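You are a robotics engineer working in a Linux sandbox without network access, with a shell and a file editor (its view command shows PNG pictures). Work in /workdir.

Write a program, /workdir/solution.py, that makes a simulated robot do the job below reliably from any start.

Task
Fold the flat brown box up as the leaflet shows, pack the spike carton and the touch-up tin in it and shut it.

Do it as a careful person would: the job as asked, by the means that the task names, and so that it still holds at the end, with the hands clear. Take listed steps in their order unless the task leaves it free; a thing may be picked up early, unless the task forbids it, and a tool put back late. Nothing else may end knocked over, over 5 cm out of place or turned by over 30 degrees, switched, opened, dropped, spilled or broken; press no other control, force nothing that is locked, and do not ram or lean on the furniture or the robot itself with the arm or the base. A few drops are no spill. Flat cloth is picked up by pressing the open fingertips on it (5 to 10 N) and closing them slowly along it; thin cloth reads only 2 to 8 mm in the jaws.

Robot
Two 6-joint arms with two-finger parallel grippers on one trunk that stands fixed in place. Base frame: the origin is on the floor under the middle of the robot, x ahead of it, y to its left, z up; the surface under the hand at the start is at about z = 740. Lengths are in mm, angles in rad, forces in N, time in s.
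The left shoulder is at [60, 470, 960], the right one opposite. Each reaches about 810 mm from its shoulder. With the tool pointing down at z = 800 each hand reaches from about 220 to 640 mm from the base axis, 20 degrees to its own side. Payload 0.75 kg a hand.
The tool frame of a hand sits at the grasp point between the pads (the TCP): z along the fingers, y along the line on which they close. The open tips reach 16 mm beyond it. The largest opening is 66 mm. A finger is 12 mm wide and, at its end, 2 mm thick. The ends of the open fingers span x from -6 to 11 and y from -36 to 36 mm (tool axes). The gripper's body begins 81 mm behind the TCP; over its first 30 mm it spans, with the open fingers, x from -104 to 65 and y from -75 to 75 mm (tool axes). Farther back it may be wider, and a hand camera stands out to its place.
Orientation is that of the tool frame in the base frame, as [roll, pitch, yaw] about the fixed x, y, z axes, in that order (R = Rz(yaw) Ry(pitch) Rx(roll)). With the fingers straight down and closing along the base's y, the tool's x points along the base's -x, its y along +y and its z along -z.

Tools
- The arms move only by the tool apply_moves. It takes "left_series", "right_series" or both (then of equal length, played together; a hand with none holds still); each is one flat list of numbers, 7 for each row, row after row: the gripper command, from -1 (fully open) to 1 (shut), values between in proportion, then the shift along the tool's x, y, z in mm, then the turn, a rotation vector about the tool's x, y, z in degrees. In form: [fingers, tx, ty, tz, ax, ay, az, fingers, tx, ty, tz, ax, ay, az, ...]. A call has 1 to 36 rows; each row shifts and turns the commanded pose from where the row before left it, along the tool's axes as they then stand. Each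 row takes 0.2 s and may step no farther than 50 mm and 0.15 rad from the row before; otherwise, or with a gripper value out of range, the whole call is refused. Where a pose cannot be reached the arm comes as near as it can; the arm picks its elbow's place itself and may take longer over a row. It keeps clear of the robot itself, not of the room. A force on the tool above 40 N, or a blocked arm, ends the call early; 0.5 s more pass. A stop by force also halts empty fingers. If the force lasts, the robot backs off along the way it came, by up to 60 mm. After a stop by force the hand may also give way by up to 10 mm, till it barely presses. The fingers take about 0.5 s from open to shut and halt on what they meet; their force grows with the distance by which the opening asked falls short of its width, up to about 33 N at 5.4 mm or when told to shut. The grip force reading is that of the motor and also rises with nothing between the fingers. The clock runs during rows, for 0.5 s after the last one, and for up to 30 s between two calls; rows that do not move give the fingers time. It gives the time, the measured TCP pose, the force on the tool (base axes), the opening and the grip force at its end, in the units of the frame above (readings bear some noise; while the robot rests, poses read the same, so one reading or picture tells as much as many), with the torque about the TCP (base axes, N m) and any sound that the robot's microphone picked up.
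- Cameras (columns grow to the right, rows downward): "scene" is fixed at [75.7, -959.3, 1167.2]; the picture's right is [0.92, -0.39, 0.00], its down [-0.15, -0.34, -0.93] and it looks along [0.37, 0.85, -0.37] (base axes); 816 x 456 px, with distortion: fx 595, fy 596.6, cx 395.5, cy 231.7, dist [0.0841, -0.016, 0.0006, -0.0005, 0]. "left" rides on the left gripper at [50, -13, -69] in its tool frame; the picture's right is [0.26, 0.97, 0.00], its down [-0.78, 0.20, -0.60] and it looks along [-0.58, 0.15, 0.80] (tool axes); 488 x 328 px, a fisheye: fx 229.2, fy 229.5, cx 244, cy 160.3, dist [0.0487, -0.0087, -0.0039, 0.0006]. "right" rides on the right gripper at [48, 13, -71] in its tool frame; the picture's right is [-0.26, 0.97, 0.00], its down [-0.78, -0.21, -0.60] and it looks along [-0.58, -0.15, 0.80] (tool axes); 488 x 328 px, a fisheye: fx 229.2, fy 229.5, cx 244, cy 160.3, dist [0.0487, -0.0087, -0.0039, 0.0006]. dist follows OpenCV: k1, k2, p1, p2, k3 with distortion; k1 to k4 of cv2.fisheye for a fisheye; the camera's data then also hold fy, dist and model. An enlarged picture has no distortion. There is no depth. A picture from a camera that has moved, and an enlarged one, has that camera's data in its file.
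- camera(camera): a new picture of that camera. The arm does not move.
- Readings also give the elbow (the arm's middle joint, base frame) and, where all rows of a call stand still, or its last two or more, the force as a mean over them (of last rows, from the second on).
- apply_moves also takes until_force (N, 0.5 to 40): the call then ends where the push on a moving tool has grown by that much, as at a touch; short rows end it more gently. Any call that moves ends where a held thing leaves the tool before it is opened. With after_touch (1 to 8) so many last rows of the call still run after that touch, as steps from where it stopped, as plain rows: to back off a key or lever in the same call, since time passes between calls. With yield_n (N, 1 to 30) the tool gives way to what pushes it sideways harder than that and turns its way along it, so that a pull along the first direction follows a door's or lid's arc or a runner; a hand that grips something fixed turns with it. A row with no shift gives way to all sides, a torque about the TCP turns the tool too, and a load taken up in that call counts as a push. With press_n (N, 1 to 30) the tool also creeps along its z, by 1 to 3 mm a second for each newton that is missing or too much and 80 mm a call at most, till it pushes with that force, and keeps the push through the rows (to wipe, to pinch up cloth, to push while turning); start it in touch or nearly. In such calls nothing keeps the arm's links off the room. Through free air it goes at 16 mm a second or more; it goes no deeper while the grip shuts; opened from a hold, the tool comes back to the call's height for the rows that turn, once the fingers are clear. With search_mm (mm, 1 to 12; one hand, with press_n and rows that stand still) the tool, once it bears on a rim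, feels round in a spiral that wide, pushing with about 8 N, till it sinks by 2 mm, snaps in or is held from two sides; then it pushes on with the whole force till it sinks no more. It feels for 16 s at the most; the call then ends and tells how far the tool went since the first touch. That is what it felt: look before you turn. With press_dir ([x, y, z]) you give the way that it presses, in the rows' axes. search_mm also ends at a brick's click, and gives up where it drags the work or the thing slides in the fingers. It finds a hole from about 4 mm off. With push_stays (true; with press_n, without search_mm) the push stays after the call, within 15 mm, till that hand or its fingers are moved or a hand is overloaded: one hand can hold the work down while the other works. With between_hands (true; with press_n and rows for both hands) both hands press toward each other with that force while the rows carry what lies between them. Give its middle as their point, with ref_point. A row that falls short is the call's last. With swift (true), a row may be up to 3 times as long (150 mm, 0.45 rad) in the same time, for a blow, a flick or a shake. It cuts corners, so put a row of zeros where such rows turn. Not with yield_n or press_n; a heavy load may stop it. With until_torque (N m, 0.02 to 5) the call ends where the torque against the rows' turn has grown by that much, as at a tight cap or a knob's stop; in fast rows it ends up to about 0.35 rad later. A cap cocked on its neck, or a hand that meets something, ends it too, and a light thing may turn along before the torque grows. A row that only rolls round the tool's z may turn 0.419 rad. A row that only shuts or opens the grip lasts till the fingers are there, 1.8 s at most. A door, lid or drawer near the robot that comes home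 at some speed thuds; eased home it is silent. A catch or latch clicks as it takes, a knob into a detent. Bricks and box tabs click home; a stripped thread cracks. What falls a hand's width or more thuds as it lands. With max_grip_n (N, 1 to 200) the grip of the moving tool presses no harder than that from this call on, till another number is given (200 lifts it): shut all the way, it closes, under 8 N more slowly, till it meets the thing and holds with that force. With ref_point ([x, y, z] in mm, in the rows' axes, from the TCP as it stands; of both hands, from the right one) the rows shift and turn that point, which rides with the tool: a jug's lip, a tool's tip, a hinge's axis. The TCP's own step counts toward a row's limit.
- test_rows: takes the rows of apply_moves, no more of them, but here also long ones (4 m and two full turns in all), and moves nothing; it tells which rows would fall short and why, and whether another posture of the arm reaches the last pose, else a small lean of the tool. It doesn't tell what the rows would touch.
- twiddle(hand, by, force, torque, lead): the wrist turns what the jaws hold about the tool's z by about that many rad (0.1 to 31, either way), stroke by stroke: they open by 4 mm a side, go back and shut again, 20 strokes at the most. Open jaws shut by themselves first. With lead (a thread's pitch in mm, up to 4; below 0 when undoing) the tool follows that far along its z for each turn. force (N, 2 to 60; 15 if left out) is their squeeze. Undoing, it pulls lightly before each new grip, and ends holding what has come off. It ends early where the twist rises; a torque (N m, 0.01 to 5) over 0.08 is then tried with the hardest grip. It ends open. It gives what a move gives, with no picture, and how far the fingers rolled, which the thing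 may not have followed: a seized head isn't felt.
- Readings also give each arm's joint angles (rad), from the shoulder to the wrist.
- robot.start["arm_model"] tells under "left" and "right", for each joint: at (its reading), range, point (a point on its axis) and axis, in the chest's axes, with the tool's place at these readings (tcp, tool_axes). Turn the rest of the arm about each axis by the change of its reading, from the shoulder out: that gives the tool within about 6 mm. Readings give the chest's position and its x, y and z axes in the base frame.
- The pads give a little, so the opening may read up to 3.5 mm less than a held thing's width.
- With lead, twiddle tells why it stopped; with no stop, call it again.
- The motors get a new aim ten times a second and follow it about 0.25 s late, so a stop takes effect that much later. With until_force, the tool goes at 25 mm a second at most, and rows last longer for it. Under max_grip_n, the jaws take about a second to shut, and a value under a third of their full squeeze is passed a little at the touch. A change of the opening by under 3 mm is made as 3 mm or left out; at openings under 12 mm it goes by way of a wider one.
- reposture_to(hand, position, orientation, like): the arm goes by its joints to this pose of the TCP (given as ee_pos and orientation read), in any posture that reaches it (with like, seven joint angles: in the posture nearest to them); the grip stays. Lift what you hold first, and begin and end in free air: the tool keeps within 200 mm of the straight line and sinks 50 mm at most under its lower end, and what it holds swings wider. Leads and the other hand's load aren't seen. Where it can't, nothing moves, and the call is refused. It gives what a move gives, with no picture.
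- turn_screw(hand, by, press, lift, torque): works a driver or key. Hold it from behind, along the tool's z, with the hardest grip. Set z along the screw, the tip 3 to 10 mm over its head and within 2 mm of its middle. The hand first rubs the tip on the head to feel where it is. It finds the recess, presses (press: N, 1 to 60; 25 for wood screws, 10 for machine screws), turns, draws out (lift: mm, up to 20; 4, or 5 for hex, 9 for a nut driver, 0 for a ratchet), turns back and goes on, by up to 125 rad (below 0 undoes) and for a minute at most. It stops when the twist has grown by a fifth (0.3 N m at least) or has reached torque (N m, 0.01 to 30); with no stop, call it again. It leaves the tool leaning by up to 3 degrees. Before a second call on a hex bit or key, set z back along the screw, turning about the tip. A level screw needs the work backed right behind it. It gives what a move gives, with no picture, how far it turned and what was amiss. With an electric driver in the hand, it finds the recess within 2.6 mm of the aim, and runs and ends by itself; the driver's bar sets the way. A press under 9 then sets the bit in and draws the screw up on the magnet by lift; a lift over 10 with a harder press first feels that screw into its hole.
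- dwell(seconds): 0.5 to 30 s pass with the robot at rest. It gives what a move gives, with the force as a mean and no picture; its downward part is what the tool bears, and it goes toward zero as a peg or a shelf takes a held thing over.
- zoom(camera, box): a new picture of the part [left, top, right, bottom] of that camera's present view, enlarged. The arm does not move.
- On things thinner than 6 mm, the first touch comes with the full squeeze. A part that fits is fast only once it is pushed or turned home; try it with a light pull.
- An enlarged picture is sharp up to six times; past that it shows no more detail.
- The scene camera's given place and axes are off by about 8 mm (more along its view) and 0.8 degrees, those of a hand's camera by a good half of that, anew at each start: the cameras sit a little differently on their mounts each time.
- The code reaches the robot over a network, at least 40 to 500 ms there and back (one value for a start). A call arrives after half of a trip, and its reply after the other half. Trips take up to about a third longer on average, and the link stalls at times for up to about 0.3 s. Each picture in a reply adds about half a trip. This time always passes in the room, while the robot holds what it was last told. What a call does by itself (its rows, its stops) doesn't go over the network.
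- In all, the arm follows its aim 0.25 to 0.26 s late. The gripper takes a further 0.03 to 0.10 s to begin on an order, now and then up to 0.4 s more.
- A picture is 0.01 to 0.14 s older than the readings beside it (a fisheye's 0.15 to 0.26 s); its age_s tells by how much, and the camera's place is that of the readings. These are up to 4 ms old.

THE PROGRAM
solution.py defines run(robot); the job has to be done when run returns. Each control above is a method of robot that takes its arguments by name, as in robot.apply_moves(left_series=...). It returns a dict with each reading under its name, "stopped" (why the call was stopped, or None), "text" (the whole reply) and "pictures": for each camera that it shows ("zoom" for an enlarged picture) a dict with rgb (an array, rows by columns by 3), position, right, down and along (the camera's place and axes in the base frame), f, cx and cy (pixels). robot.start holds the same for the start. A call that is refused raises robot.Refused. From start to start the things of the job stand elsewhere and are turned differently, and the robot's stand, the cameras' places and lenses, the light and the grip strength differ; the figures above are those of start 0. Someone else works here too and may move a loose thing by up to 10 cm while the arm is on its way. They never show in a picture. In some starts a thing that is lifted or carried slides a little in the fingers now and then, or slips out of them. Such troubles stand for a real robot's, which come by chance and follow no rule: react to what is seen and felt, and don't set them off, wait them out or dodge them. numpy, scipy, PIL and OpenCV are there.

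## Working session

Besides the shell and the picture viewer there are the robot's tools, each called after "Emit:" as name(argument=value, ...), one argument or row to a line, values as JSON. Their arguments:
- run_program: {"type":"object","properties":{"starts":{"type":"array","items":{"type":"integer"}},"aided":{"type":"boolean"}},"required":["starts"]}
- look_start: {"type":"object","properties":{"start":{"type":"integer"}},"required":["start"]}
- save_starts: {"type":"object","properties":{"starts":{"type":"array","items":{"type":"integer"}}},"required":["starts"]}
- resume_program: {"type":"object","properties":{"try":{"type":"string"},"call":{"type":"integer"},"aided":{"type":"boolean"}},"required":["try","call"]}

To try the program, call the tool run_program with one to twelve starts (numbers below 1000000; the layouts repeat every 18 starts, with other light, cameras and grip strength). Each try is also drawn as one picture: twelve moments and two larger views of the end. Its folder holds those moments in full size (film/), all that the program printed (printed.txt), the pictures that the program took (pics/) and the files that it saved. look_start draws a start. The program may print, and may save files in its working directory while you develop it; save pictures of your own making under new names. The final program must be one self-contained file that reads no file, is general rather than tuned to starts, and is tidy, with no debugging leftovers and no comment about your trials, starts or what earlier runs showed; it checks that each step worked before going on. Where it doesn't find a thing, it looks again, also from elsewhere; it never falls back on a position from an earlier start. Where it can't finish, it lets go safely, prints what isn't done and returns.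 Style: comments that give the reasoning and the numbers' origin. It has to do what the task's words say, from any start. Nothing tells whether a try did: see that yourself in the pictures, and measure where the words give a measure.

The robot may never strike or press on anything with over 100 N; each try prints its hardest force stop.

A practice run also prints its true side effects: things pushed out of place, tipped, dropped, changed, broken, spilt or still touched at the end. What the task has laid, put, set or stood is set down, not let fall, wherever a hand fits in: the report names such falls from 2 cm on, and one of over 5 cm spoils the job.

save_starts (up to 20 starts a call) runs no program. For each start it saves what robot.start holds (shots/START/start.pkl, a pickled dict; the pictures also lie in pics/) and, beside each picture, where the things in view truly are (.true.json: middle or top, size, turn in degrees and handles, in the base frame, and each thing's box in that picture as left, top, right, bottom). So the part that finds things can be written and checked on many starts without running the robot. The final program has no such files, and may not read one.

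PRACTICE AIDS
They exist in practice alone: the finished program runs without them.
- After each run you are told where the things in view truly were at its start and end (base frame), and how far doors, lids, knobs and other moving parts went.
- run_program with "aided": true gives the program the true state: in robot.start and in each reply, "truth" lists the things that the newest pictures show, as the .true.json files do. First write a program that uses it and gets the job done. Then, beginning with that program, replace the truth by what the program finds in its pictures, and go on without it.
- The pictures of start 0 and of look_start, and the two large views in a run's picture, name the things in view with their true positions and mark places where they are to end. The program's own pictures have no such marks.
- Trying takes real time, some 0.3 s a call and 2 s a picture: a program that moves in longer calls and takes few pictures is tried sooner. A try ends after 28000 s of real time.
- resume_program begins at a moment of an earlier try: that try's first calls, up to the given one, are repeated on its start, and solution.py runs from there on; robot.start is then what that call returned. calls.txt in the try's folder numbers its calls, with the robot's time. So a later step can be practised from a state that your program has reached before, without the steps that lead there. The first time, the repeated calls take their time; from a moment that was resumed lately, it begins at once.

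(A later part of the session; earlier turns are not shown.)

```bash
cd /workdir; cat src/k_job.py src/l_run.py
```

```text
# ---------------------------------------------------------------- the job, step by step

# Too little force on the holding finger lets the blank slip; too much, with the joints' friction, passes the
# robot's limit of 40 N. So each new try at a step takes another.
HOLDS = 21, 24, 18, 22, 20, 24, 19, 22


class Job(Worker):
    """A crease keeps about 0.6 of the angle to which it is bent and held for 3 s, so all are bent too far."""

    def begin(self):
        """Finds the flat blank, the items and the free bench. End for end the blank looks much alike, so both ways are fitted."""
        for shift in SHIFTS:
            views = self.survey(shift)
            if self.bench is None:
                for h in HANDS:
                    self.sight.mount([view for view in views if view.name == h])
                grid = np.arange(260, 620, 25), np.arange(-350, 251, 25), np.arange(0, 360, 12)
                place = search_box(views[:4] + views[-1:], self.angles, *grid)
                other_way = place_of(on_table(*place) @ MIDDLE @ on_table(0, 0, 180) @ inv(MIDDLE))
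                fit = self.best_fit(views, [(self.angles, place), (self.angles, other_way)])
                self.note('look', 'survey', fit)
                if fit.share < 0.65:
                    continue
                self.sight.accept(fit, views)
            self.find_items(views)
            if self.bench is None:
                self.bench, self.fixtures = bench_map(views, np.vstack([xf(self.B, card({}, above=-9)), self.things()]))
                self.sight.chart = self.bench
            if len(self.items) == 2:
                break
        if self.bench is None:
            raise Trouble('the flat box is not to be seen')

    def ready(self, plan, where, need):
        """The plan for a step; unless it has that margin where the box lies, the box is moved to its station."""
        for slides in range(6):
            if where != 'shut' and self.angles['back'] < 10:
                self.make_room(where)
            m, how = plan(self.B, self.angles, self.things())
            to = keeping_off(self.fixtures, self.B, self.angles, station(where, self.B))
            if m >= need + 10 * (self.tried // 2) and apart(self.B, to, 200, 20) < 1 or apart(self.B, to, 8, 2.5) < 1 or slides == 5:
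                break
            self.slide(to) if self.angles['back'] < 10 else self.lower(to)
        self.note('plan', m, how)
        if not how:
            raise Trouble('out of reach')
        return how

    def feel_bench(self, hand, at, out, tilt):
        """Sets the outer fingertip on the bench and takes the height from that."""
        self.go({hand: self.aim(hand)}, press=4, hold=12)
        at.level += self.tip(hand)[2] - tip_of(at(out, 0, tilt)[0])[2]
        self.note('level', at.level)

    def fold(self, name, where, force, presses, peak=135):
        """Folds a side, a wing or the flap up.

        No fingertip gets under flat card. Pushed hard at the edge it holds by friction, though, and lifts
        the panel far enough for the crease to keep a bend. Then it goes behind and sweeps the panel over."""
        hand, at, holder = self.ready(partial(plan_fold, name=name, bench=self.bench), where, 12 if 'side' in name else 6)
        other, out, r = OTHER[hand], at.out, at.depth
        self.reach({hand: at(r + 12, 18), other: (rise(holder, 22), SHUT)}, hand)
        ears = {ear + name[-1]: -41 for ear in ('front ear', 'back ear') if name.startswith('side')}
        self.expected = {name: 0.65 * peak + 6 * bool(presses), **ears}
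        self.hold(other, HOLDS[self.tried])
        if self.angles[name] < 10:
            self.feel_bench(hand, at, r, 12)
            self.go({hand: at(r - 1, 0)}, press=3, push={hand: -0.45 * force * out}, step=1.5, hold=2)
            at.level += self.tip(hand)[2] - tip_of(at(r, 0)[0])[2]
            self.note('edge', hand)
            self.go({hand: at(r - 3, 0), other: self.aim(other)}, step=0.5, hold=1,
                    push={hand: -force * out, other: self.arms.force(other) + 0.5 * force * out})
            self.note('push', hand)
            lift = ((2, 4), (5, 5), (8, 6), (11, 7), (14, 8), (17, 9), (20, 9), (24, 9), (28, 9), (33, 9), (39, 8), (46, 6))
            self.go({hand: [at.arc(angle, r - inward, 2) for angle, inward in lift]}, step=2.6, hold=3,
                    push={hand: -force * (cs(35)[0] * out + cs(35)[1] * UP) + 5 * UP})
            self.note('lifted', hand)
            self.go({hand: at.arc(50, r + 2, 4)}, push={hand: -2 * out}, step=2)
            self.go({hand: at(r + 14, 30)}, push={hand: NO_FORCE}, step=10, free=True)
        self.go({hand: at(r + 10, 5)}, step=10)
        self.note('set', hand)
        r -= 14
        self.go({hand: [at.arc(angle, r) for angle in range(15, 76, 10)]}, push={hand: -4 * out}, step=10)
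        # Past the upright the jaws close, so that the inner finger stays off the card.
        sweep = [at.arc(angle, r, 0, np.interp(angle, [75, 135], [12, 30]), np.interp(angle, [85, 125], [OPEN, 25]))
                 for angle in range(85, peak + 1, 10)]
        self.go({hand: sweep}, push={hand: -5 * unit(UP + out)}, step=10, hold=0 if presses else 18)
        self.note('over', hand)
        for newtons, rows in presses:
            self.go({hand: [self.aim(hand)] * 3}, press=newtons, along=-UP - 0.5 * out, hold=rows)
            self.note('pressed', hand)
        self.go({hand: sweep[:0:-1]}, push={hand: NO_FORCE}, step=5)
        # Once let go, a box that lies on its lid may rock back onto its floor and lift the lid 150 mm.
        self.go({hand: [at(26, r + 4), at(36, r + 4), at(36, 75)]}, step=10, free=True)
        if not ears:
            self.go({hand: self.over(hand, at(36, 170)[0], self.things(), 90)}, step=20)
        self.release(other)
        self.inspect()

    def ear(self, name):
        """Pushing an ear would bend the side instead, so the jaws take it and turn it about its crease."""
        # With less margin the holding hand leans on the ears that stand already, and bends them back out.
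        hand, grip, holder = self.ready(partial(plan_ear, name=name), 'ears', 12)
        other, start = OTHER[hand], float(np.clip(self.angles[name], -27, 90))
        self.reach({hand: (grip(start, 0), OPEN), other: (rise(holder, 22), SHUT)}, hand)
        self.expected = {name: 80, 'side' + name[-1]: 90}
        self.hold(other, 15)
        start = max(start, -6)
        self.go({hand: [(grip(max(start - 12, self.angles[name]), 0), 30), (grip(start, 0), SHUT)]}, hold=2)
        self.note('grip', hand)
        self.go({hand: [grip(angle, 3 * (angle > 60)) for angle in np.arange(141, start, -7)[::-1]]}, turn=8, hold=22)
        self.note('over', hand)
        self.go({hand: [grip(angle, 6) for angle in range(134, 83, -7)] + [26]}, turn=8, hold=2)
        self.release(other)
        self.inspect()

    def prise(self):
        """Gives the front wall its first bend.

        With three creases in a row it would buckle under a push that is hard enough to lift it by friction.
        So one hand lifts the tray while the other puts a fingertip under the edge."""
        hand, at, grip = self.ready(plan_prise, 'ears', 6)
        other = OTHER[hand]
        self.reach({hand: at(116, 14, 36), other: (rise(grip, 30), 40)}, hand)
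        self.expected = {'front': 23, 'top': 0, 'inner': 0}
        self.go({other: grip}, step=10, free=True)
        self.go({other: SHUT}, hold=2)
        self.note('grip', other)
        self.go({hand: at(114, 4, 36), other: about(np.array([0, 200.0, 0]), rot([1, 0, 0], -6)) @ grip}, step=5, free=True)
        self.note('raised', hand, other)
        self.go({hand: at(88, 4, 36)}, step=8)
        self.note('under', hand)
        self.go({other: grip}, step=5)
        self.go({other: [self.aim(other)] * 3}, press=10, hold=4)
        self.note('down', hand, other)
        self.trace(hand, [at(*key, 36) for key in ((82, 16), (74, 32), (63, 47), (50, 60))], push={hand: 2 * (UP - at.out)}, step=4)
        self.go({hand: self.aim(hand)}, hold=10)
        self.note('held', hand, other)
        self.go({hand: [at(*key, 36) for key in ((74, 32), (90, 16), (122, 14))]}, push={hand: NO_FORCE}, step=10)
        self.go({other: [self.aim(other)] * 3 + [40]}, push={other: NO_FORCE}, hold=2)
        self.inspect()

    def front(self):
        """Raises the front wall and rolls the inner wall over the ears and down.

        Of two creases in a row, the one that breaks first takes all the bend. The wall top's has to be
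        that one, or the inner wall comes down short of its slots."""
        hand, at, holder = self.ready(plan_front, 'ears', 6)
        other, out, self.arms.heard = OTHER[hand], at.out, ''
        keys = lambda *each: [at(*key) for key in each]
        beyond = 110 * cs(min(self.angles['front'], 50))[0] + 21        # the outer finger passes the wall's free end
        self.reach({hand: at(beyond + 2, 14, 30), other: (rise(holder, 22), SHUT)}, hand)
        self.expected = {'front': 90, 'top': 80, 'inner': 100, 'front ear+': 90, 'front ear-': 90}
        self.hold(other, 20)
        if self.angles['top'] < 35:
            self.go({hand: at(beyond, 6, 30)}, free=True)
            self.trace(hand, keys((84, 7, 30), (68, 17, 30), (50, 30, 28), (33, 50, 24, 60), (20, 72, 22, 50), (4, 80, 20, 45)),
                       push={hand: -3 * out}, step=6)
            self.trace(hand, keys((-6, 80, 20, 45), (-14, 77, 20, 45), (-22, 72, 20, 45)), push={hand: -7 * out - 3 * UP}, step=4)
            self.trace(hand, keys((-28, 64, 20, 45), (-30, 57, 20, 45)), push={hand: -2 * out - 8 * UP}, step=4, hold=4)
            self.trace(hand, keys((-20, 56, 20, 45), (-10, 56, 20, 45)), push={hand: 2 * out - 8 * UP}, step=4, hold=6)
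            self.go({hand: keys((0, 75, 20, 45), (25, 95, 20, 45), (25, 115, 20, 45), (85, 105, 40, 50))}, push={hand: NO_FORCE}, step=14)
        self.go({hand: keys((95, 60, 40, 50), (90, 37, 40, 50))}, step=14)
        self.note('back', hand)
        # One fingertip raises the front wall while the other rolls the inner wall down; then both pinch.
        self.trace(hand, [at(away, 36, 40, 50) for away in (30, 18, 9)], push={hand: -3 * out - UP}, step=6)
        self.trace(hand, keys((7, 34, 30, 50), (6, 31, 20, 50)), push={hand: -2 * out - 4 * UP}, step=4, turn=4)
        self.trace(hand, keys((4, 26, 12, 42), (3, 18, 5, 36), (3, 10, 0, 32), (3, 9, 0, 25)), push={hand: -out - 4 * UP}, step=3, turn=4)
        self.go({hand: keys((3, 10, 0, 20), (2, 11, 0, 14), (2, 12, 0, SHUT))}, push={hand: NO_FORCE}, hold=5)
        self.note('pinch', hand)
        self.go({hand: SHUT}, hold=2, max_grip_n=14)
        self.note('eased', hand)
        # Sliding down the pinched wall, the inner finger drags the tabs into their slots.
        for newtons, rows in (10, 4), (18, 8):
            self.go({hand: [self.aim(hand)] * 3}, press=newtons, hold=rows)
            self.note('drag', hand)
        self.go({hand: [self.aim(hand)] * 3}, push={hand: NO_FORCE})
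        self.go({hand: 40}, hold=3, max_grip_n=200)
        self.note('open', hand)
        self.release(other)
        self.inspect()

    def lock(self):
        """Presses the wall top level with the flank of the shut fingers, so that the tabs click home.

        If that brings no click, the inner wall is rolled down once more."""
        if self.tried == 2 and not self.clicked():
            self.front()
        hand, at = self.ready(plan_lock, 'ears' if self.angles['back'] < 10 else 'shut', 6)
        self.reach({hand: (at(-60, 72), SHUT), OTHER[hand]: (self.aside(OTHER[hand]), OPEN)}, hand)
        for newtons, rows in (3, 14), (8, 6), (14, 6), (19, 10):
            self.go({hand: [self.aim(hand)] * 3}, press=newtons, hold=rows)
            self.note('press', hand)
            if self.tip(hand)[2] < WALL - 15:
                raise Trouble('the front wall gave way')
        self.release(hand)
        self.pressed = True
        self.angles.update(dict.fromkeys(('front', 'top', 'inner', 'front ear+', 'front ear-'), 90))
        self.inspect()

    def clicked(self):
        return self.arms.heard.count('click') >= 2

    def tip_tray(self):
        """Bends the back wall's crease: the wall is held down and the tray is tipped up against it.

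        The box then rests on its lid, so that wings and flap can be folded on the bench. If the tray
        has not come up, a back ear may jut over the wall and jam it, so both are bent in once more."""
        flat = self.angles['floor'] + self.angles['back'] < 10
        if flat and self.tried % 3 == 1:
            for tag in sides(self.B):
                self.ear('back ear' + tag)
        # Any margin is too little for a flat tray: it has to go to the station now, while two hands can slide it.
        hand, R, holder = self.ready(plan_tip, 'lid', 99 if flat else 6)
        other, first = OTHER[hand], self.angles['floor'] + self.angles['back']
        at = lambda out: pose(R, on_front(first, out) - TIP * R[:, 2])
        inward = lambda tray: np.array([0, cs(tray)[0], -cs(tray)[1]])
        self.reach({hand: (at(20), SHUT), other: (rise(holder, 22), SHUT)}, hand, other)
        self.expected, self.pressed = {'floor': 36, 'back': 0, 'lid': 0, 'front': 90}, False
        self.hold(other, 18)
        self.go({hand: at(3)}, step=5, free=True)
        self.go({hand: [self.aim(hand)] * 3}, press=5, along=inward(first), hold=4)
        trays = [first] + [tray for tray in range(15, 91, 15) if tray > first + 5] + [90, 75, 60, 45]
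        for start, end in zip(trays, trays[1:]):
            # The push leads the wall's normal by 12 degrees, lest the fingertip slide off; 9 N would spring the wall open.
            lead = (start + end) / 2 + 12
            self.go({hand: moved(self.aim(hand), on_front(end) - on_front(start))}, press=6 if end >= start else 3, step=5,
                    along=inward(lead), push={hand: 1.5 * (end > start) * inward(lead - 90)}, hold=15 * (start == end))
            self.note('tray', hand, float((self.tip(hand) - on_front(end)) @ inward(end)))
            if (self.tip(hand) - on_front(end)) @ inward(end) > 20:
                raise Trouble('the fingertip has slid off the wall')
        self.go({hand: moved(self.aim(hand), -42 * inward(45))}, push={hand: NO_FORCE}, step=8)
        self.release(other)
        self.inspect()

    def lower(self, to=None):
        """Takes the tray by a side wall, lays it down, which raises the lid, and moves the box if need be."""
        change = np.eye(4) if to is None else inv(self.B) @ to
        plan = plan_lower(self.B, self.angles, self.things(), change)[1]
        if not plan:
            raise Trouble('the tray is out of reach')
        (hand, grip), tray = plan, self.angles['floor']
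        at = lambda angle: placed({'floor': angle})['floor'] @ grip
        self.reach({hand: (at(tray) @ pose(np.eye(3), [0, 0, -35]), 50), OTHER[hand]: (self.aside(OTHER[hand]), OPEN)}, hand)
        self.expected = {'floor': 0, 'back': self.angles['back'] + 0.9 * tray, 'front': self.angles['front']}
        self.go({hand: at(tray)}, step=10, free=True)
        self.go({hand: SHUT}, hold=3)
        self.note('grip', hand)
        self.trace(hand, [at(share * tray) for share in (0.67, 0.33, 0) if tray > 3], step=8, turn=4, free=True)
        if to is not None:
            self.go({hand: change @ at(0)}, step=8, turn=3, free=True)
            self.items.update({name: to @ inv(self.B) @ T for name, T in self.items.items() if self.in_tray(name)})
            self.sight.suppose(self.B @ change)
        self.go({hand: 40}, hold=3)
        self.inspect(10, 4)

    def pack(self, name):
        """The carton goes lengthwise to one side, the tin beside it, both well behind where the flap tucks in."""
        if name not in self.items:
            raise Trouble(f'the {name} is not to be seen')
        # Someone may have pushed the item under the raised lid; then the box is drawn off it and it is put elsewhere.
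        if self.under_lid(name) or self.tried % 3 == 2 and not self.in_tray(name):
            self.lower(station('flap', self.B))
            self.recover()
            self.make_room('shut')
        self.fetch(name)
        self.ready(partial(plan_pack, name=name, start=self.items[name], carton=self.items[CARTON]), 'shut', 3)
        self.carry(name, berths(self.B, name, self.items[CARTON]))

    def packed(self, name):
        """An item that has slipped and fallen into the box, or lies near a wall, is laid anew if it can be taken."""
        strict = self.tried < 3
        if name not in self.items or strict and self.laid != name:
            return False
        x, y, _ = xf(inv(self.B) @ self.items[name], ITEM_POINTS[name]).T
        return max(abs(x).max() - 71, abs(y - 10).max() - 60) < (0 if strict else 18)

    def shut(self):
        """One hand brings the lid over from behind; the other keeps the box from sliding, then tucks the flap in."""
        rear, fork_at, bar = self.ready(plan_shut, 'shut', 8)
        hand = OTHER[rear]
        self.reach({rear: (fork_at(on_lid(self.angles['back'], 0, 135) + [0, 30, -20]), OPEN), hand: (bar(-107, 42, 45), SHUT)}, hand)
        self.expected = {'back': 88, 'lid': 95, 'flap': 85}
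        self.go({hand: bar(-87, 42, 45)}, step=5, free=True)
        self.note('ready', hand, rear)
        closing = (45, 7, 135), (60, 8, 130), (74, 9, 120), (86, 11, 85), (90, 16, 65), (90, 28, 62), (90, 42, 60)
        self.go({rear: [fork_at(on_lid(*key)) for key in closing]}, step=6, hold=3, free=True)
        self.note('close', rear)
        # Both creases are bent now. If the flap doesn't catch, the lid springs back to 0.55 of that.
        self.angles.update(back=48, lid=34)
        self.go({rear: [fork_at(on_lid(90, lid, 58)) for lid in (52, 63)]}, step=3, hold=6, free=True)
        self.note('close', rear)
        top, forward = self.aim(rear), np.array([0.0, -1, 0])
        tuck = lambda lid, flap: bar(*on_flap(lid, flap)[1:], 45)
        self.go({hand: [bar(-110, 50, 45), bar(-112, 122, 45), tuck(62, min(self.angles['flap'], 65) - 25)]}, step=10, free=True)
        self.note('up', hand, rear)
        # The fingertip stays on one spot of the flap while the lid comes down; a sliding one would jam it.
        for lid, flap, force in (62, 75, 1), (62, 92, 3), (64, 108, 5), (69, 110, 5), (74, 110, 5), (78, 108, 5):
            lower = rise(top, 51 * (np.tan(np.radians(90 - lid)) - np.tan(np.radians(28))))
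            self.go({hand: tuck(lid, flap), rear: lower}, push={hand: -force * forward, rear: force * forward}, step=3, hold=1, free=True)
            self.note('tuck', hand, rear)
        self.go({hand: bar(-86, 66, 45), rear: self.aim(rear)}, push={hand: NO_FORCE, rear: NO_FORCE}, step=4)
        self.note('let go', hand, rear)
        self.go({hand: [bar(-102, 80, 45), bar(-102, 115, 35), bar(-47, 110, 20)]}, step=12, free=True)
        self.go({hand: bar(-47, 80, 20)}, step=6)
        for newtons in 3, 6:
            self.go({hand: [self.aim(hand)] * 3}, press=newtons, hold=14)
            self.note('press', hand)
        self.go({rear: moved(self.aim(rear), [0, 40, 50])}, push={rear: NO_FORCE}, step=8)
        self.release(hand)
        self.inspect(10, 4)

    def steps(self):
        """(what, whether it is done, how), in the leaflet's order."""
        a = self.angles
        (near, far), home = sides(self.B), station('shut', self.B)
        # Near its shoulder the arm is stiffer, and needs less force asked of it.
        for tag, where, force in (near, 'near side', 13), (far, 'far side', 15):
            yield where, lambda: a['side' + tag] > 90.5 - 1.5 * self.tried, partial(self.fold, 'side' + tag, where, force, ((12, 4), (18, 32)))
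        for name in 'back ear' + near, 'back ear' + far, 'front ear' + near, 'front ear' + far:
            yield name, lambda: a[name] > 68, partial(self.ear, name)
        yield 'front bent', lambda: a['front'] > 10, self.prise
        yield 'front wall', lambda: a['front'] > 75 and a['top'] + a['inner'] > 160, self.front
        yield 'tabs', lambda: self.pressed and (self.clicked() or self.tried > 3), self.lock
        yield 'back wall', lambda: a['floor'] + a['back'] > 30 - 2 * self.tried, self.tip_tray
        for name in 'wing' + near, 'wing' + far:
            yield name, lambda: a[name] > 86, partial(self.fold, name, 'lid', 14, ((6, 4), (9, 16)))
        yield 'flap', lambda: a['flap'] > 50 - 10 * self.tried, partial(self.fold, 'flap', 'flap', 14, (), 105)
        yield 'lid up', lambda: a['floor'] < 8 and apart(self.B, home, 40, 10) < 1, partial(self.lower, home)
        yield 'front wall again', lambda: a['front'] > 75, self.front
        yield 'tabs again', lambda: self.pressed, self.lock
        for name in CARTON, TIN:
            yield name, lambda: self.packed(name), partial(self.pack, name)
        yield 'lid shut', lambda: a['back'] + a['lid'] > 175 and a['flap'] > 45, self.shut

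    # ---- the whole job

    def stand_clear(self):
        """Sets down what is carried, opens the jaws on any card, and draws the fingers back the way they point."""
        for h in sorted(HANDS, key=lambda h: -self.tip(h)[2]):
            try:
                if self.arms.opening[h] == SHUT and self.arms.width(h) > 1:
                    for newtons in (6, 4) * (self.arms.width(h) > 40):
                        self.go({h: self.aim(h)}, press=newtons, hold=30)
                    self.go({h: min(self.arms.width(h) + 24, OPEN)}, push={h: NO_FORCE}, hold=2, max_grip_n=200)
                back = 40 * (self.tip(h)[2] < 190)
                self.go({h: self.aim(h) @ pose(np.eye(3), [0, 0, -back])}, push={h: NO_FORCE}, step=6, max_grip_n=200)
            except Trouble as trouble:
                print(f'The {h} hand could not be drawn back: {trouble}')
        # Card that was let go halfway may have sprung up 100 mm higher than it stood before.
        self.travel({h: (self.aside(h), OPEN) for h in HANDS}, 100)

    def recover(self):
        """Finds the box and the items anew, ever farther from where the box was, and reads how it stands."""
        last = place_of(self.B)
        for k in range(len(SHIFTS)):
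            try:
                self.stand_clear()
                views = self.survey(SHIFTS[(self.tried + k) % len(SHIFTS)])
                self.find_items(views)
                grid = [value + np.arange(-6 - 4 * k, 7 + 4 * k) * step for value, step in zip(last, (25, 25, 10))]
                starts = [(angles, place) for angles in self.guesses() for place in (last, search_box(views, angles, *grid))]
                fit = self.best_fit(views, starts)
                self.note('look', 'survey', fit)
                # With its angles wrong, even a box that is rightly placed shows little more than a third of its outline.
                if fit.share > 0.5 - 0.1 * k:
                    self.sight.suppose(on_table(*fit.x[BOX]))
                    return self.inspect(10 + 5 * k, 4)
            except MISHAPS as trouble:
                print(f'Looking again from elsewhere: {trouble}')
        raise Trouble('the box is not to be seen')

    def achieve(self, what, done, how):
        """Tries a step till it is seen to be done."""
        why = None
        for self.tried in range(len(HOLDS)):
            if done():
                return
            if why:
                print(f'Once more, {what}: {why}')
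            why = 'it did not come out right'
            self.note('step', how)
            try:
                how()
            except MISHAPS as trouble:
                self.note('trouble', trouble)
                why = trouble
                self.recover()
        if not done():
            raise Trouble(why)

    def work(self):
        """Does the job, and says what is left if it can't."""
        what, steps = 'finding the box', self.steps()
        try:
            self.begin()
            for what, done, how in steps:
                self.achieve(what, done, how)
            print('The box is packed and shut' + ('.' if self.clicked() else ', but its tabs were not heard to click.'))
        except MISHAPS as trouble:
            print(f'Stopped: {trouble}. Not done:', ', '.join([what] + [step[0] for step in steps]))
        try:
            self.stand_clear()
        except Trouble as trouble:
            print(f'The hands could not be taken aside: {trouble}')


def run(robot):
    Job(robot).work()
```

```bash
cd /workdir; cat src/f_plan.py
```

```text
# ---------------------------------------------------------------- choosing poses
# A margin is roughly the mm left to the nearest limit of an arm or to the nearest thing in its way.

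AMPLE = 35.0                    # more margin than this is no better
# The hand as balls (x, y, z, radius; tool frame), from the given spans and from pictures of the other hand.
FINGER_BALLS = np.array([(2, 2, 12, 5), (2, 4, 2, 7), (1, 8, -12, 10), (7, 13, -32, 12), (-7, 13, -32, 12),
                         (14, 15, -55, 14), (-14, 15, -55, 14), (16, 18, -75, 16), (-16, 18, -75, 16)], float)
BODY_BALLS = np.array([(x, y, -97, 18) for x in (-12, 12) for y in (-58, -30, 0, 30, 58)]
                      + [(56, 0, -74, 24), (40, 0, -100, 22), (-80, 0, -112, 30), (-50, 0, -115, 28),
                         (0, 0, -130, 44), (0, 0, -165, 42), (0, 0, -200, 44)], float)
TIPS, FINGERS = 4, 18           # how many of the first balls are the fingertips, and the fingers
ALL_LEANS = [(0, 0)] + [(tilt, azimuth) for tilt in (12, 24, 36, 44) for azimuth in range(0, 360, 30)]


def body(hand, T, opening):
    """Balls around the hand and the forearm (base frame), for one pose or an array of them."""
    finger = FINGER_BALLS + [0, opening / 2, 0, 0]
    balls = np.vstack([np.stack([finger, finger * [1, -1, 1, 1]], 1).reshape(-1, 4), BODY_BALLS])
    centres = balls[:, :3] @ np.swapaxes(T[..., :3, :3], -1, -2) + T[..., None, :3, 3]
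    azimuth, up, bend = np.radians(joints(hand, T)[:3])
    forearm = centres[..., -1:, :] - np.array([[50], [100], [150], [200]]) * bearing(azimuth, up - bend)[..., None, :]
    centres = np.concatenate([centres, forearm], -2)
    return np.concatenate([centres, np.broadcast_to(np.r_[balls[:, 3], [36] * 4][:, None], (*centres.shape[:-1], 1))], -1)


def gap(balls, others):
    """Least distance of each set of balls from other balls, or from points."""
    if not len(others):
        return np.full(balls.shape[:-2], 99.0)
    d = cdist(balls[..., :3].reshape(-1, 3), others[:, :3]) - (others[:, 3] if others.shape[1] > 3 else 0)
    return (d.min(1).reshape(balls.shape[:-1]) - balls[..., 3]).min(-1)


def room(balls):
    """Clearance from the bench (but for the fingers), the robot's base plate and the leaflet, which leans back."""
    x, _, z, r = np.moveaxis(balls, -1, 0)
    plate = np.hypot(np.maximum(x - 177, 0), np.maximum(z - 835, 0)) - r
    return np.minimum((z - r - TABLE)[..., FINGERS:].min(-1), np.minimum(plate, 690 + 0.3 * (z - TABLE) - x - r).min(-1))


def margin(hand, keys, points=(), skip=0):
    """The margin over some (pose, opening) in the base frame, and the balls that they take up."""
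    poses = np.array([T for T, _ in keys])
    least = min(ease(hand, poses).min(), AMPLE)
    if least < -15 or np.abs(np.diff(joints(hand, poses)[5])).max(initial=0) > 150:
        return -99.0, None
    balls = np.array([body(hand, T, opening) for T, opening in keys])
    return min(least, room(balls).min(), gap(balls[:, skip:], np.asarray(points)).min()), balls.reshape(-1, 4)


def poker(hand, tips, points, others=None, floor=-15.0, leans=ALL_LEANS, skip=0):
    """The best fixed orientation for a shut hand whose tip has to visit these places (base frame).

    For each place there are the points of card and the other hand's balls to keep clear of."""
    tips = np.array(tips, float)
    rolls = np.arange(-150, 181, 30)
    plain = np.array([frame(lean(cs(azimuth), tilt), cross(UP, tips[0] - SHOULDER[hand])) for tilt, azimuth in leans])
    R = (plain[:, None] @ np.array([rot(UP, roll) for roll in rolls])).reshape(-1, 3, 3)
    cost = (np.array(leans)[:, :1] / 12 + abs(rolls) / 90).ravel()
    T = np.tile(np.eye(4), (len(R), len(tips), 1, 1))
    T[..., :3, :3], T[..., :3, 3] = R[:, None], tips - TIP * R[:, None, :, 2]
    bound = np.minimum(ease(hand, T).min(1), AMPLE) - cost
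    best, order = (floor, None), np.argsort(-bound)
    for some in np.split(order, range(24, len(order), 24)):
        if bound[some[0]] <= best[0]:
            break
        balls = body(hand, T[some], SHUT)
        score = np.minimum(bound[some], room(balls).min(1) - cost[some])
        for k in range(len(tips)):
            if others is not None and score.max() > best[0]:
                score = np.minimum(score, gap(balls[:, k], others[k]) - 10 - cost[some])
            if score.max() > best[0]:
                score = np.minimum(score, gap(balls[:, k, skip:], points[k]) + 12 - cost[some])
        if score.max() > best[0]:
            best = score.max(), R[some[score.argmax()]]
    return best


def pair(B, options, spots, points, things, force=None):
    """Picks the working hand, its option, and the pose in which the other hand holds the card down.

    options: (cost, key poses with openings, the option), in the box frame B like the holder's spots, the
    points of standing card and the force. Returns the margin and (hand, option, holder's pose)."""
    ranked, points = [], np.vstack([xf(B, points), things])
    for cost, keys, option in options:
        keys = [(B @ T, opening) for T, opening in keys]
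        for hand in HANDS:
            m, balls = margin(hand, keys, things)
            if m > -15 and force is not None:
                # The robot calls an arm blocked once it trails its command by about 75 mm.
                m = min(m, 72 - give(hand, keys[0][0], B[:3, :3] @ force))
            ranked.append((m - cost, hand, balls, option))
    best = -15.0, None
    for m, hand, balls, option in sorted(ranked, key=lambda entry: -entry[0])[:8]:
        for cost, spot in spots(option):
            if m > best[0]:
                k, R = poker(OTHER[hand], [xf(B, spot)], [points], [balls], best[0] + cost)
                if R is not None:
                    best = min(m, k - cost), (hand, option, inv(B) @ pose(R, xf(B, spot) - TIP * R[:, 2]))
    return best


class Across:
    """Poses of an open hand whose outer finger works across a panel's crease.

    along: place along the crease; side: the hand's sideways lean; flip: which way round it is."""

    def __init__(self, name, along, side, flip):
        _, crease, away, outline = PANELS[name]
        self.out, self.side, self.flip, self.level = np.array([*away, 0.0]), side, flip, 0.0
        self.aside = cross(self.out, UP)
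        self.origin = np.array([*crease, 0]) + along * self.aside
        self.depth = max((np.array(outline) - crease) @ away)
        # A sideways lean lifts one corner of the fingertip; skewed like this, the low corner meets the edge.
        self.across = self.out + (name != 'front') * np.sign(side) * cs(11)[1] * self.aside

    def __call__(self, out, z, tilt=12, opening=OPEN):
        tip = self.origin + out * self.out + (z + self.level) * UP
        return finger_pose(tip, rot(self.out, self.side) @ lean(-self.out, tilt), self.across, self.flip, opening), opening

    def arc(self, angle, radius, lead=0.0, tilt=12, opening=OPEN):
        return self(radius * cs(angle)[0], radius * cs(angle)[1] + lead, tilt, opening)

    def behind(self, distance, aside=0.0):
        """A spot on the card on the other side of the crease."""
        return self.origin - distance * self.out + aside * self.aside + CARD * UP


def plan_fold(B, angles, things, name, bench):
    options = []
    for along in (-20, 0, 20) if name.startswith('wing') else (-36, 0, 36):
        for side in (-24, -12, 0, 12, 24):
            for flip in (1, -1):
                at = Across(name, along, side, flip)
                r = at.depth
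                keys = [at(r + 10, 0), at(0.6 * r, 0.8 * r), at(-10, 0.8 * r, 22, 45), at(-0.6 * r, 0.4 * r, 30, 25)]
                options.append((abs(side) / 5, keys, at))
    # Farther than 100 mm from the crease, the holder lets the card between them bow up.
    spots = lambda at: [(0, at.behind(80)), (1, at.behind(100)), (3, at.behind(95, 15)), (3, at.behind(95, -15))]
    points = np.vstack([card({**angles, name: angle}) for angle in (90, 135)])
    m, how = pair(B, options, spots, points, things, 15 * at.out)
    # The fingertip starts from the bench beyond the panel's edge.
    return min(m, on_bench(bench, xf(B, Across(name, 0, 0, 1).behind(-65)))), how


def plan_ear(B, angles, things, name):
    sx, sy = (1 if name.endswith('+') else -1), (1 if name.startswith('back') else -1)

    def grip(angle, inward, flip):
        """The jaws around the ear, 34 mm from its crease and 24 mm up, with the ear at this angle."""
        c, s = cs(angle)
        middle = [sx * (HALF_W - inward - 34 * s), sy * (EAR_AT + 34 * c), 24]
        c, s = cs(max(angle, -6))
        return tip_pose(middle, -UP, [flip * sx * c, flip * sy * s, 0])

    options = [(0, [(grip(angle, 0, flip), 20) for angle in (-27, 30, 65, 100, 141)], partial(grip, flip=flip)) for flip in (1, -1)]
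    spots = [(0, (-sx * 25, -sy * 40, CARD)), (1, (0, -sy * 55, CARD)), (2, (-sx * 25, -sy * 60, CARD))]
    return pair(B, options, lambda _: spots, card(angles, skip=[name]), things)


def side_grip(sx, y, tilt, flip):
    """The jaws around a standing side, leaning along it."""
    return tip_pose([sx * 85, y, 35], lean([0, 1], tilt), [flip, 0, 0])


def plan_prise(B, angles, things):
    """One hand grips a side; the other works on the front wall's edge near that side, lest the tray twist."""
    hand, best = 'left' if B[1, 1] < 0 else 'right', (-15.0, None)
    for sx in 1, -1:
        ways = [Across('front', -58 * sx, side, flip) for side in (0, -10, 10, -20, 20) for flip in (1, -1)]
        keys = lambda at: [at(114, 3, 36), at(87, 4, 36), at(51, 60, 36)]
        m, front = alone(B, [(abs(at.side) / 4, keys(at), at) for at in ways], np.zeros((0, 3)), things, [hand])
        if front:
            taken = np.vstack([body(hand, B @ T, opening) for T, opening in keys(front[1])])
            for y, tilt, flip in product((-30, 0), (0, -12, -24, -36), (1, -1)):
                grip = side_grip(sx, y, tilt, flip)
                k, balls = margin(OTHER[hand], [(B @ grip, 40), (B @ rise(grip, 30), 40)], things)
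                if k > best[0]:
                    best = max(best, (min(m, k, gap(balls, taken) - 10), (*front, grip)), key=lambda entry: entry[0])
    return best


def plan_front(B, angles, things):
    keys = [(124, 6, 30, 66), (33, 52, 24, 60), (-30, 57, 20, 45),
            (85, 105, 40, 50), (90, 37, 40, 50), (7, 37, 40, 50), (2, 10, 0, 30)]
    ways = [(abs(side) / 4 + abs(along) / 4, Across('front', along, side, flip))
            for along in (-10, 0, 10) for side in (-20, -10, 0, 10, 20) for flip in (1, -1)]
    spots = lambda at: [(0, at.behind(100)), (1, at.behind(100, 30)), (1, at.behind(100, -30))]
    return pair(B, [(cost, [at(*key) for key in keys], at) for cost, at in ways], spots, card({**angles, 'front': 90}), things)


def alone(B, options, points, things, hands=HANDS, skip=TIPS):
    """Picks hand and option, as `pair` does, for work that takes one hand."""
    best, points = (-15.0, None), np.vstack([xf(B, points), things])
    for cost, keys, option in options:
        for hand in hands:
            m = margin(hand, [(B @ T, opening) for T, opening in keys], points, skip)[0] - cost
            if m > best[0]:
                best = m, (hand, option)
    return best


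def from_front(y, z, tilt, swing, flip):
    """A shut hand in the box's middle plane that leans in from the front, swung aside by `swing`."""
    return tip_pose([0, y, z], rot([0, 1, 0], swing) @ lean([0, 1], tilt), [0, flip, 0])


def plan_lock(B, angles, things):
    ways = [(abs(swing) / 2, partial(from_front, tilt=42, swing=swing, flip=flip)) for swing in (0, -10, 10) for flip in (1, -1)]
    return alone(B, [(cost, [(at(-60, 75), SHUT), (at(-60, 45), SHUT)], at) for cost, at in ways], np.zeros((0, 3)), things)


def on_front(tray, out=0.0):
    """A spot on the outside of the front wall, high enough to tip the tray by."""
    return xf(placed({'floor': tray})['floor'], [0, -83 - out, 36])


def plan_tip(B, angles, things):
    hand = 'left' if B[1, 1] < 0 else 'right'
    # Held too near the lid's crease, the back wall would rise with the tray.
    trays, spot = (0, 45, 90), xf(B, [0, 104, CARD])
    points = [np.vstack([xf(B, card({**angles, 'floor': tray})), things]) for tray in trays]
    toward = place_of(B)[2] + 90
    leans = lambda azimuth, tilts: [(tilt, azimuth + turn) for tilt in tilts for turn in (-30, -15, 0, 15, 30)]
    tips = [xf(B, on_front(tray)) for tray in trays]
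    m, R = poker(hand, tips, points, leans=leans(toward, (38,)), skip=2 * TIPS)
    if R is None:
        return m, None
    balls = np.vstack([body(hand, pose(R, tip - TIP * R[:, 2]), SHUT) for tip in tips])
    k, holder = poker(OTHER[hand], [spot], [np.vstack(points)], [balls], leans=leans(toward + 180, (24, 36, 44)))
    return min(m, k), None if holder is None else (hand, B[:3, :3].T @ R, inv(B) @ pose(holder, spot - TIP * holder[:, 2]))


def plan_lower(B, angles, things, change):
    options = []
    for sx, flip, tilt in product((1, -1), (1, -1), (0, 18)):
        grip = side_grip(sx, -30, tilt, flip)
        poses = placed(angles)['floor'] @ grip, grip, change @ grip
        options.append((0, [(T, 40) for T in poses], grip))
    return alone(B, options, np.zeros((0, 3)), things)


def on_lid(back, lid, radius):
    """A spot on the outside of the lid, this far from its crease."""
    return xf(placed({'back': back, 'lid': lid})['lid'], [0, LID_AT + radius, -1])


def on_flap(lid, flap):
    """The middle of the flap's outside, with the back wall upright."""
    return xf(placed({'back': 90, 'lid': lid, 'flap': flap})['flap'], [0, FLAP_AT + 25, -1])


def fork(spot, aside, flip):
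    """An open hand behind the box: one fingertip on the lid, the other lower, where the back wall will be."""
    return finger_pose(spot + [aside, 0, 0], lean([0, -1], 38), [0, -1, 0], flip)


def plan_shut(B, angles, things):
    hand, nothing = 'left' if B[1, 1] < 0 else 'right', np.zeros((0, 3))
    spots = [on_lid(angles['back'], 0, 135) + [0, 30, -20], on_lid(74, 9, 120), on_lid(90, 16, 65), on_lid(90, 90, 50)]
    forks = [(abs(aside) / 10, partial(fork, aside=aside, flip=flip)) for aside in (0, -25, 25) for flip in (1, -1)]
    m, rear = alone(B, [(cost, [(at(spot), OPEN) for spot in spots], at) for cost, at in forks], nothing, things, [OTHER[hand]])
    keys = [(-86, 42, 45), (-112, 122, 45), (-60, 62, 45), (-47, 110, 20), (-47, 50, 20)]
    bars = [partial(from_front, swing=0, flip=flip) for flip in (1, -1)]
    k, front = alone(B, [(0, [(at(*key), SHUT) for key in keys], at) for at in bars], nothing, things, [hand])
    return min(m, k), rear and front and (*rear, front[1])
```

```bash
cd /workdir; ls runs | tail -30; grep -h "out of reach" runs/10[0-2]_*/log.txt runs/10[0-2]_*/printed.txt runs/09*/printed.txt runs/08[5-9]*/log.txt 2>/dev/null | cut -c1-200 | sort | uniq -c | sort -rn | head -30; grep -n "wing+" -A22 runs/102_start1022/log.txt | cut -c1-260 | head -90
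```

```text
091_start1011
092_start1004
092_start1011
093_start1004
094_start1004
095_start1004
096_start1004
097_start1004
098_start109
098_start111
098_start114
099_start111
100_start1020
100_start1021
100_start1022
100_start1023
100_start1024
100_start1025
100_start1030
100_start1031
100_start1032
100_start1033
100_start1034
100_start1035
102_start1013
102_start1014
102_start1022
102_start1025
102_start1030
102_start1048
      7 Once more, spike carton: out of reach
      4 Once more, wing+: out of reach
      1 Stopped: out of reach. Not done: spike carton, touch-up tin, lid shut
      1 AGAIN Once more, wing+: out of reach
      1 356 trouble out of reach | 
179:350 ==== wing+  t=628 real=609
180-350 plan m=8 right along(82,207) side-12 flip1 | 
181-352 look right 1.00/107 err(4,-4,0) d(0,0,0) WT+11 IW-12 be--4 | 
182-355 hold L(-16,205,8)(2,-2,0) w0 f(3,-3,26) | box(395,123,-179)d(0,-1,1)
183-356 trouble out of reach | 
184-370 items (607,205,146) (532,270,0) | be+=83 be-=82 T=29 box(386,156,180)d(9,-32,-1)
185-370 look survey 1.00/1076 err(3,-2,0) d(10,-34,0) [T=29 W+=0] WT+11 IW-12 | 
186-374 look all 1.00/494 err(3,-3,0) d(-1,0,0) [T=29 W+=0] WT+11 IW-12 | 
187:AGAIN Once more, wing+: out of reach
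188-
189:374 ==== wing+  t=682 real=664
190-374 plan m=9 right along(82,207) side0 flip1 | 
191-376 look right 1.00/121 err(4,-2,0) d(-1,-1,0) WT+11 IW-12 | 
192-377 trouble stopped in row 3 (left hand): the force on the tool passed its limit at 40 N (the readings are from after the stop); the commanded pose is now the measured one | box(389,152,180)d(-3,3,0)
193-391 items (609,205,147) (532,271,0) | 
194-391 look survey 1.00/922 err(3,-2,0) d(-2,2,0) [] WT+11 IW-12 | 
195-395 look all 1.00/510 err(3,-3,0) d(0,1,0) [] WT+11 IW-12 | 
196:AGAIN Once more, wing+: stopped in row 3 (left hand): the force on the tool passed its limit at 40 N (the readings are from after the stop); the commanded pose is now the measured one
197-
198:395 ==== wing+  t=731 real=709
199-395 slide (398,120,180) (0,230) | 
200-397 look right 0.98/104 err(3,-3,0) d(0,0,0) WT+11 IW-12 | 
201-401 slid R(5,237,4)(4,-5,0) w0 f(-4,-11,8) | box(388,150,180)d(1,3,0)
202-402 slid R(5,246,4)(6,-7,0) w0 f(-3,-11,9) | T=27 box(386,141,-179)d(2,8,1)
203-403 slid R(5,253,4)(8,-9,0) w0 f(-3,-12,10) | box(386,134,-179)d(0,7,0)
204-411 look all 0.96/593 err(3,-3,-1) d(8,-3,2) [T=0 BW=25] WT+12 IW-12 | BW=26 L=-2 T=0 box(387,126,-178)d(-1,9,1)
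205-413 look left 0.98/47 err(3,-3,0) d(0,0,0) WT+12 IW-12 | 
206-416 grip L(86,-31,36)(1,-1,1) w2 f(2,-3,8) | 
207-423 look all 0.96/636 err(3,-3,0) d(-2,3,1) [T=0 FW=89 BW=25] WT+12 IW-12 | box(397,120,-179)d(-10,6,-1)
208-423 plan m=0 right along(82,207) side-12 flip1 | 
209-425 look right 1.00/230 err(3,-2,0) d(0,-1,0) WT+12 IW-12 | 
210-428 hold L(1,204,13)(-1,-3,0) w0 f(1,-3,23) | BW=0 L=0 T=25 box(397,118,-179)d(0,2,0)
211-429 level 2.2 | 
212-430 edge R(96,210,10)(-1,9,0) w66 f(12,9,12) | 
213-431 push R(95,210,10)(1,10,0) w66 f(25,12,11) | 
214-432 lifted R(55,211,56)(-24,11,15) w66 f(5,1,5) | W+=81 box(399,119,-179)d(-2,-1,1)
215-435 set R(108,202,14)(1,2,-1) w66 f(1,2,3) | W+=40
216-437 over R(43,208,31)(-6,4,-1) w25 f(0,-2,5) | W+=142
217-438 pressed R(42,210,24)(-2,6,1) w25 f(2,-1,7) | W+=154
218-439 pressed R(40,214,16)(1,10,0) w25 f(1,-1,6) | W+=172
219-450 look all 0.86/602 err(3,-3,0) d(-2,1,0) [W+=98] FW+4 WT+11 IW-12 | BW=26 W+=98 T=0
220-
```

```bash
cd /workdir; ls runs/102_start1022; sed -n '350,380p' runs/102_start1022/calls.txt | cut -c1-260; grep -h "wing" runs/08[5-9]*/log.txt runs/102*/log.txt | head -3; for f in runs/08[3-9]*/log.txt runs/102*/log.txt; do grep -A1 -H "==== wing" $f | grep "plan m" | cut -c1-90; done | head -90
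```

```text
calls.txt
film
film.png
log.txt
pics
printed.txt
rec.pkl
shots.pkl
solution.py
states.pkl
350 628.3 s camera
351 641.3 s apply_moves
352 641.4 s camera
353 642.6 s apply_moves
354 644.6 s apply_moves
355 647.6 s apply_moves
356 650.5 s apply_moves
357 652.5 s apply_moves
358 654.7 s apply_moves
359 658.1 s apply_moves
360 661.3 s apply_moves
361 664.2 s apply_moves
362 664.3 s camera
363 664.4 s camera
364 668.4 s apply_moves
365 668.5 s camera
366 668.7 s camera
367 670.4 s apply_moves
368 670.5 s camera
369 670.7 s camera
370 670.9 s camera
371 681.9 s apply_moves
372 682.0 s camera
373 682.1 s camera
374 682.3 s camera
375 700.3 s apply_moves
376 700.4 s camera
377 701.9 s apply_moves
378 704.0 s apply_moves
379 706.1 s apply_moves
380 709.3 s apply_moves
370 ==== wing+  t=696 real=695
396 ==== wing-  t=758 real=768
357 ==== wing-  t=725 real=730
runs/083_start11/log.txt-357 plan m=8 left along(-82,207) side12 flip-1 | 
runs/083_start11/log.txt-383 plan m=7 left along(82,247) side-12 flip-1 | 
runs/083_start12/log.txt-329 plan m=8 right along(82,207) side-12 flip1 | 
runs/083_start12/log.txt-355 plan m=10 right along(-82,247) side24 flip1 | 
runs/083_start15/log.txt-367 plan m=8 right along(82,207) side-12 flip1 | 
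runs/083_start15/log.txt-393 plan m=10 right along(-82,247) side24 flip1 | 
runs/083_start16/log.txt-345 plan m=8 left along(-82,207) side12 flip-1 | 
runs/083_start16/log.txt-371 plan m=10 left along(82,247) side-24 flip-1 | 
runs/083_start17/log.txt-376 plan m=8 right along(82,207) side-12 flip1 | 
runs/083_start17/log.txt-402 plan m=10 right along(-82,247) side24 flip1 | 
runs/083_start18/log.txt-342 plan m=8 right along(82,207) side-12 flip1 | 
runs/083_start18/log.txt-368 plan m=10 right along(-82,247) side24 flip1 | 
runs/083_start2/log.txt-346 plan m=8 left along(-82,207) side12 flip-1 | 
runs/083_start2/log.txt-372 plan m=9 left along(82,247) side-24 flip-1 | 
runs/083_start21/log.txt-313 plan m=8 right along(82,207) side-12 flip1 | 
runs/083_start21/log.txt-339 plan m=10 right along(-82,247) side24 flip1 | 
runs/083_start6/log.txt-315 plan m=7 left along(-82,207) side12 flip-1 | 
runs/083_start6/log.txt-341 plan m=10 left along(82,247) side-24 flip-1 | 
runs/083_start9/log.txt-342 plan m=7 right along(82,207) side-12 flip1 | 
runs/083_start9/log.txt-368 plan m=11 right along(-82,247) side24 flip1 | 
runs/085_start25/log.txt-370 plan m=8 right along(82,207) side-12 flip1 | 
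runs/085_start25/log.txt-396 plan m=10 right along(-82,247) side24 flip1 | 
runs/085_start26/log.txt-357 plan m=8 left along(-82,207) side12 flip-1 | 
runs/085_start26/log.txt-383 plan m=8 left along(82,247) side-12 flip-1 | 
runs/085_start31/log.txt-388 plan m=8 right along(82,207) side-12 flip1 | 
runs/085_start31/log.txt-414 plan m=10 right along(-82,247) side24 flip1 | 
runs/085_start33/log.txt-420 plan m=8 right along(82,207) side-12 flip1 | 
runs/085_start33/log.txt-446 plan m=11 right along(-82,247) side24 flip1 | 
runs/085_start35/log.txt-403 plan m=3 right along(82,207) side-12 flip1 | 
runs/085_start35/log.txt-429 plan m=-2 right along(-82,227) side24 flip1 | 
runs/087_start54/log.txt-353 plan m=8 right along(82,207) side-12 flip1 | 
runs/087_start54/log.txt-380 plan m=10 right along(-82,247) side24 flip1 | 
runs/087_start55/log.txt-354 plan m=8 left along(-82,207) side12 flip-1 | 
runs/087_start55/log.txt-381 plan m=10 left along(82,247) side-24 flip-1 | 
runs/087_start58/log.txt-367 plan m=8 left along(-82,207) side12 flip-1 | 
runs/087_start58/log.txt-394 plan m=10 left along(82,247) side-24 flip-1 | 
runs/087_start59/log.txt-336 plan m=8 right along(82,207) side-12 flip1 | 
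runs/087_start59/log.txt-363 plan m=10 right along(-82,247) side24 flip1 | 
runs/087_start60/log.txt-321 plan m=8 left along(-82,207) side12 flip-1 | 
runs/087_start60/log.txt-348 plan m=10 left along(82,247) side-24 flip-1 | 
runs/087_start62/log.txt-357 plan m=8 left along(-82,207) side12 flip-1 | 
runs/087_start62/log.txt-384 plan m=7 left along(82,247) side-12 flip-1 | 
runs/087_start64/log.txt-349 plan m=8 left along(-82,207) side12 flip-1 | 
runs/087_start64/log.txt-376 plan m=8 left along(82,247) side-24 flip1 | 
runs/087_start65/log.txt-353 plan m=7 left along(-82,207) side12 flip-1 | 
runs/087_start65/log.txt-380 plan m=8 left along(82,247) side-12 flip-1 | 
runs/087_start67/log.txt-427 plan m=8 right along(82,207) side-12 flip1 | 
runs/087_start67/log.txt-454 plan m=9 right along(-82,247) side24 flip1 | 
runs/087_start68/log.txt-335 plan m=8 right along(82,207) side-12 flip1 | 
runs/087_start68/log.txt-362 plan m=10 right along(-82,247) side24 flip1 | 
runs/087_start70/log.txt-359 plan m=8 left along(-82,207) side12 flip-1 | 
runs/087_start70/log.txt-386 plan m=9 left along(82,247) side-24 flip-1 | 
runs/087_start71/log.txt-414 plan m=8 right along(82,207) side-12 flip1 | 
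runs/087_start71/log.txt-441 plan m=10 right along(-82,247) side24 flip1 | 
runs/089_start74/log.txt-353 plan m=8 left along(-82,207) side12 flip-1 | 
runs/089_start74/log.txt-380 plan m=9 left along(82,247) side-24 flip-1 | 
runs/089_start75/log.txt-320 plan m=8 right along(82,207) side-12 flip1 | 
runs/089_start75/log.txt-347 plan m=9 right along(-82,247) side24 flip1 | 
runs/089_start79/log.txt-369 plan m=8 right along(82,207) side-12 flip1 | 
runs/089_start79/log.txt-396 plan m=10 right along(-82,247) side24 flip1 | 
runs/089_start80/log.txt-413 plan m=8 left along(-82,207) side12 flip-1 | 
runs/089_start80/log.txt-440 plan m=7 left along(82,247) side-12 flip-1 | 
runs/089_start80/log.txt-468 plan m=8 left along(82,247) side-24 flip1 | 
runs/089_start81/log.txt-350 plan m=8 right along(82,207) side-12 flip1 | 
runs/089_start81/log.txt-377 plan m=10 right along(-82,247) side24 flip1 | 
runs/089_start82/log.txt-352 plan m=8 left along(-82,207) side12 flip-1 | 
runs/089_start82/log.txt-379 plan m=9 left along(82,247) side-24 flip-1 | 
runs/089_start83/log.txt-373 plan m=8 left along(-82,207) side12 flip-1 | 
runs/089_start83/log.txt-400 plan m=8 left along(82,247) side-24 flip1 | 
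runs/089_start84/log.txt-343 plan m=8 right along(82,207) side-12 flip1 | 
runs/089_start84/log.txt-370 plan m=10 right along(-82,247) side24 flip1 | 
runs/089_start85/log.txt-404 plan m=8 right along(82,207) side-12 flip1 | 
runs/089_start85/log.txt-431 plan m=10 right along(-82,247) side24 flip1 | 
runs/089_start87/log.txt-421 plan m=8 right along(82,207) side-12 flip1 | 
runs/089_start87/log.txt-448 plan m=11 right along(-82,247) side24 flip1 | 
runs/089_start88/log.txt-356 plan m=9 left along(-82,207) side12 flip-1 | 
runs/089_start88/log.txt-383 plan m=9 left along(82,247) side-24 flip-1 | 
runs/089_start89/log.txt-387 plan m=8 right along(82,207) side-12 flip1 | 
runs/089_start89/log.txt-414 plan m=9 right along(-82,247) side24 flip1 | 
runs/102_start1013/log.txt-470 plan m=8 right along(82,207) side-12 flip1 | 
runs/102_start1013/log.txt-497 plan m=10 right along(-82,247) side24 flip1 | 
runs/102_start1014/log.txt-335 plan m=8 left along(-82,207) side12 flip-1 | 
runs/102_start1014/log.txt-362 plan m=9 left along(82,247) side-24 flip-1 | 
runs/102_start1022/log.txt-350 plan m=8 right along(82,207) side-12 flip1 | 
runs/102_start1022/log.txt-374 plan m=9 right along(82,207) side0 flip1 | 
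runs/102_start1022/log.txt-450 plan m=1 right along(-82,207) side24 flip1 | 
runs/102_start1025/log.txt-494 plan m=8 right along(82,207) side-12 flip1 | 
runs/102_start1025/log.txt-521 plan m=10 right along(-82,247) side24 flip1 | 
runs/102_start1030/log.txt-358 plan m=9 left along(-82,207) side12 flip-1 | 
runs/102_start1030/log.txt-385 plan m=10 left along(82,247) side-24 flip-1 | 
```

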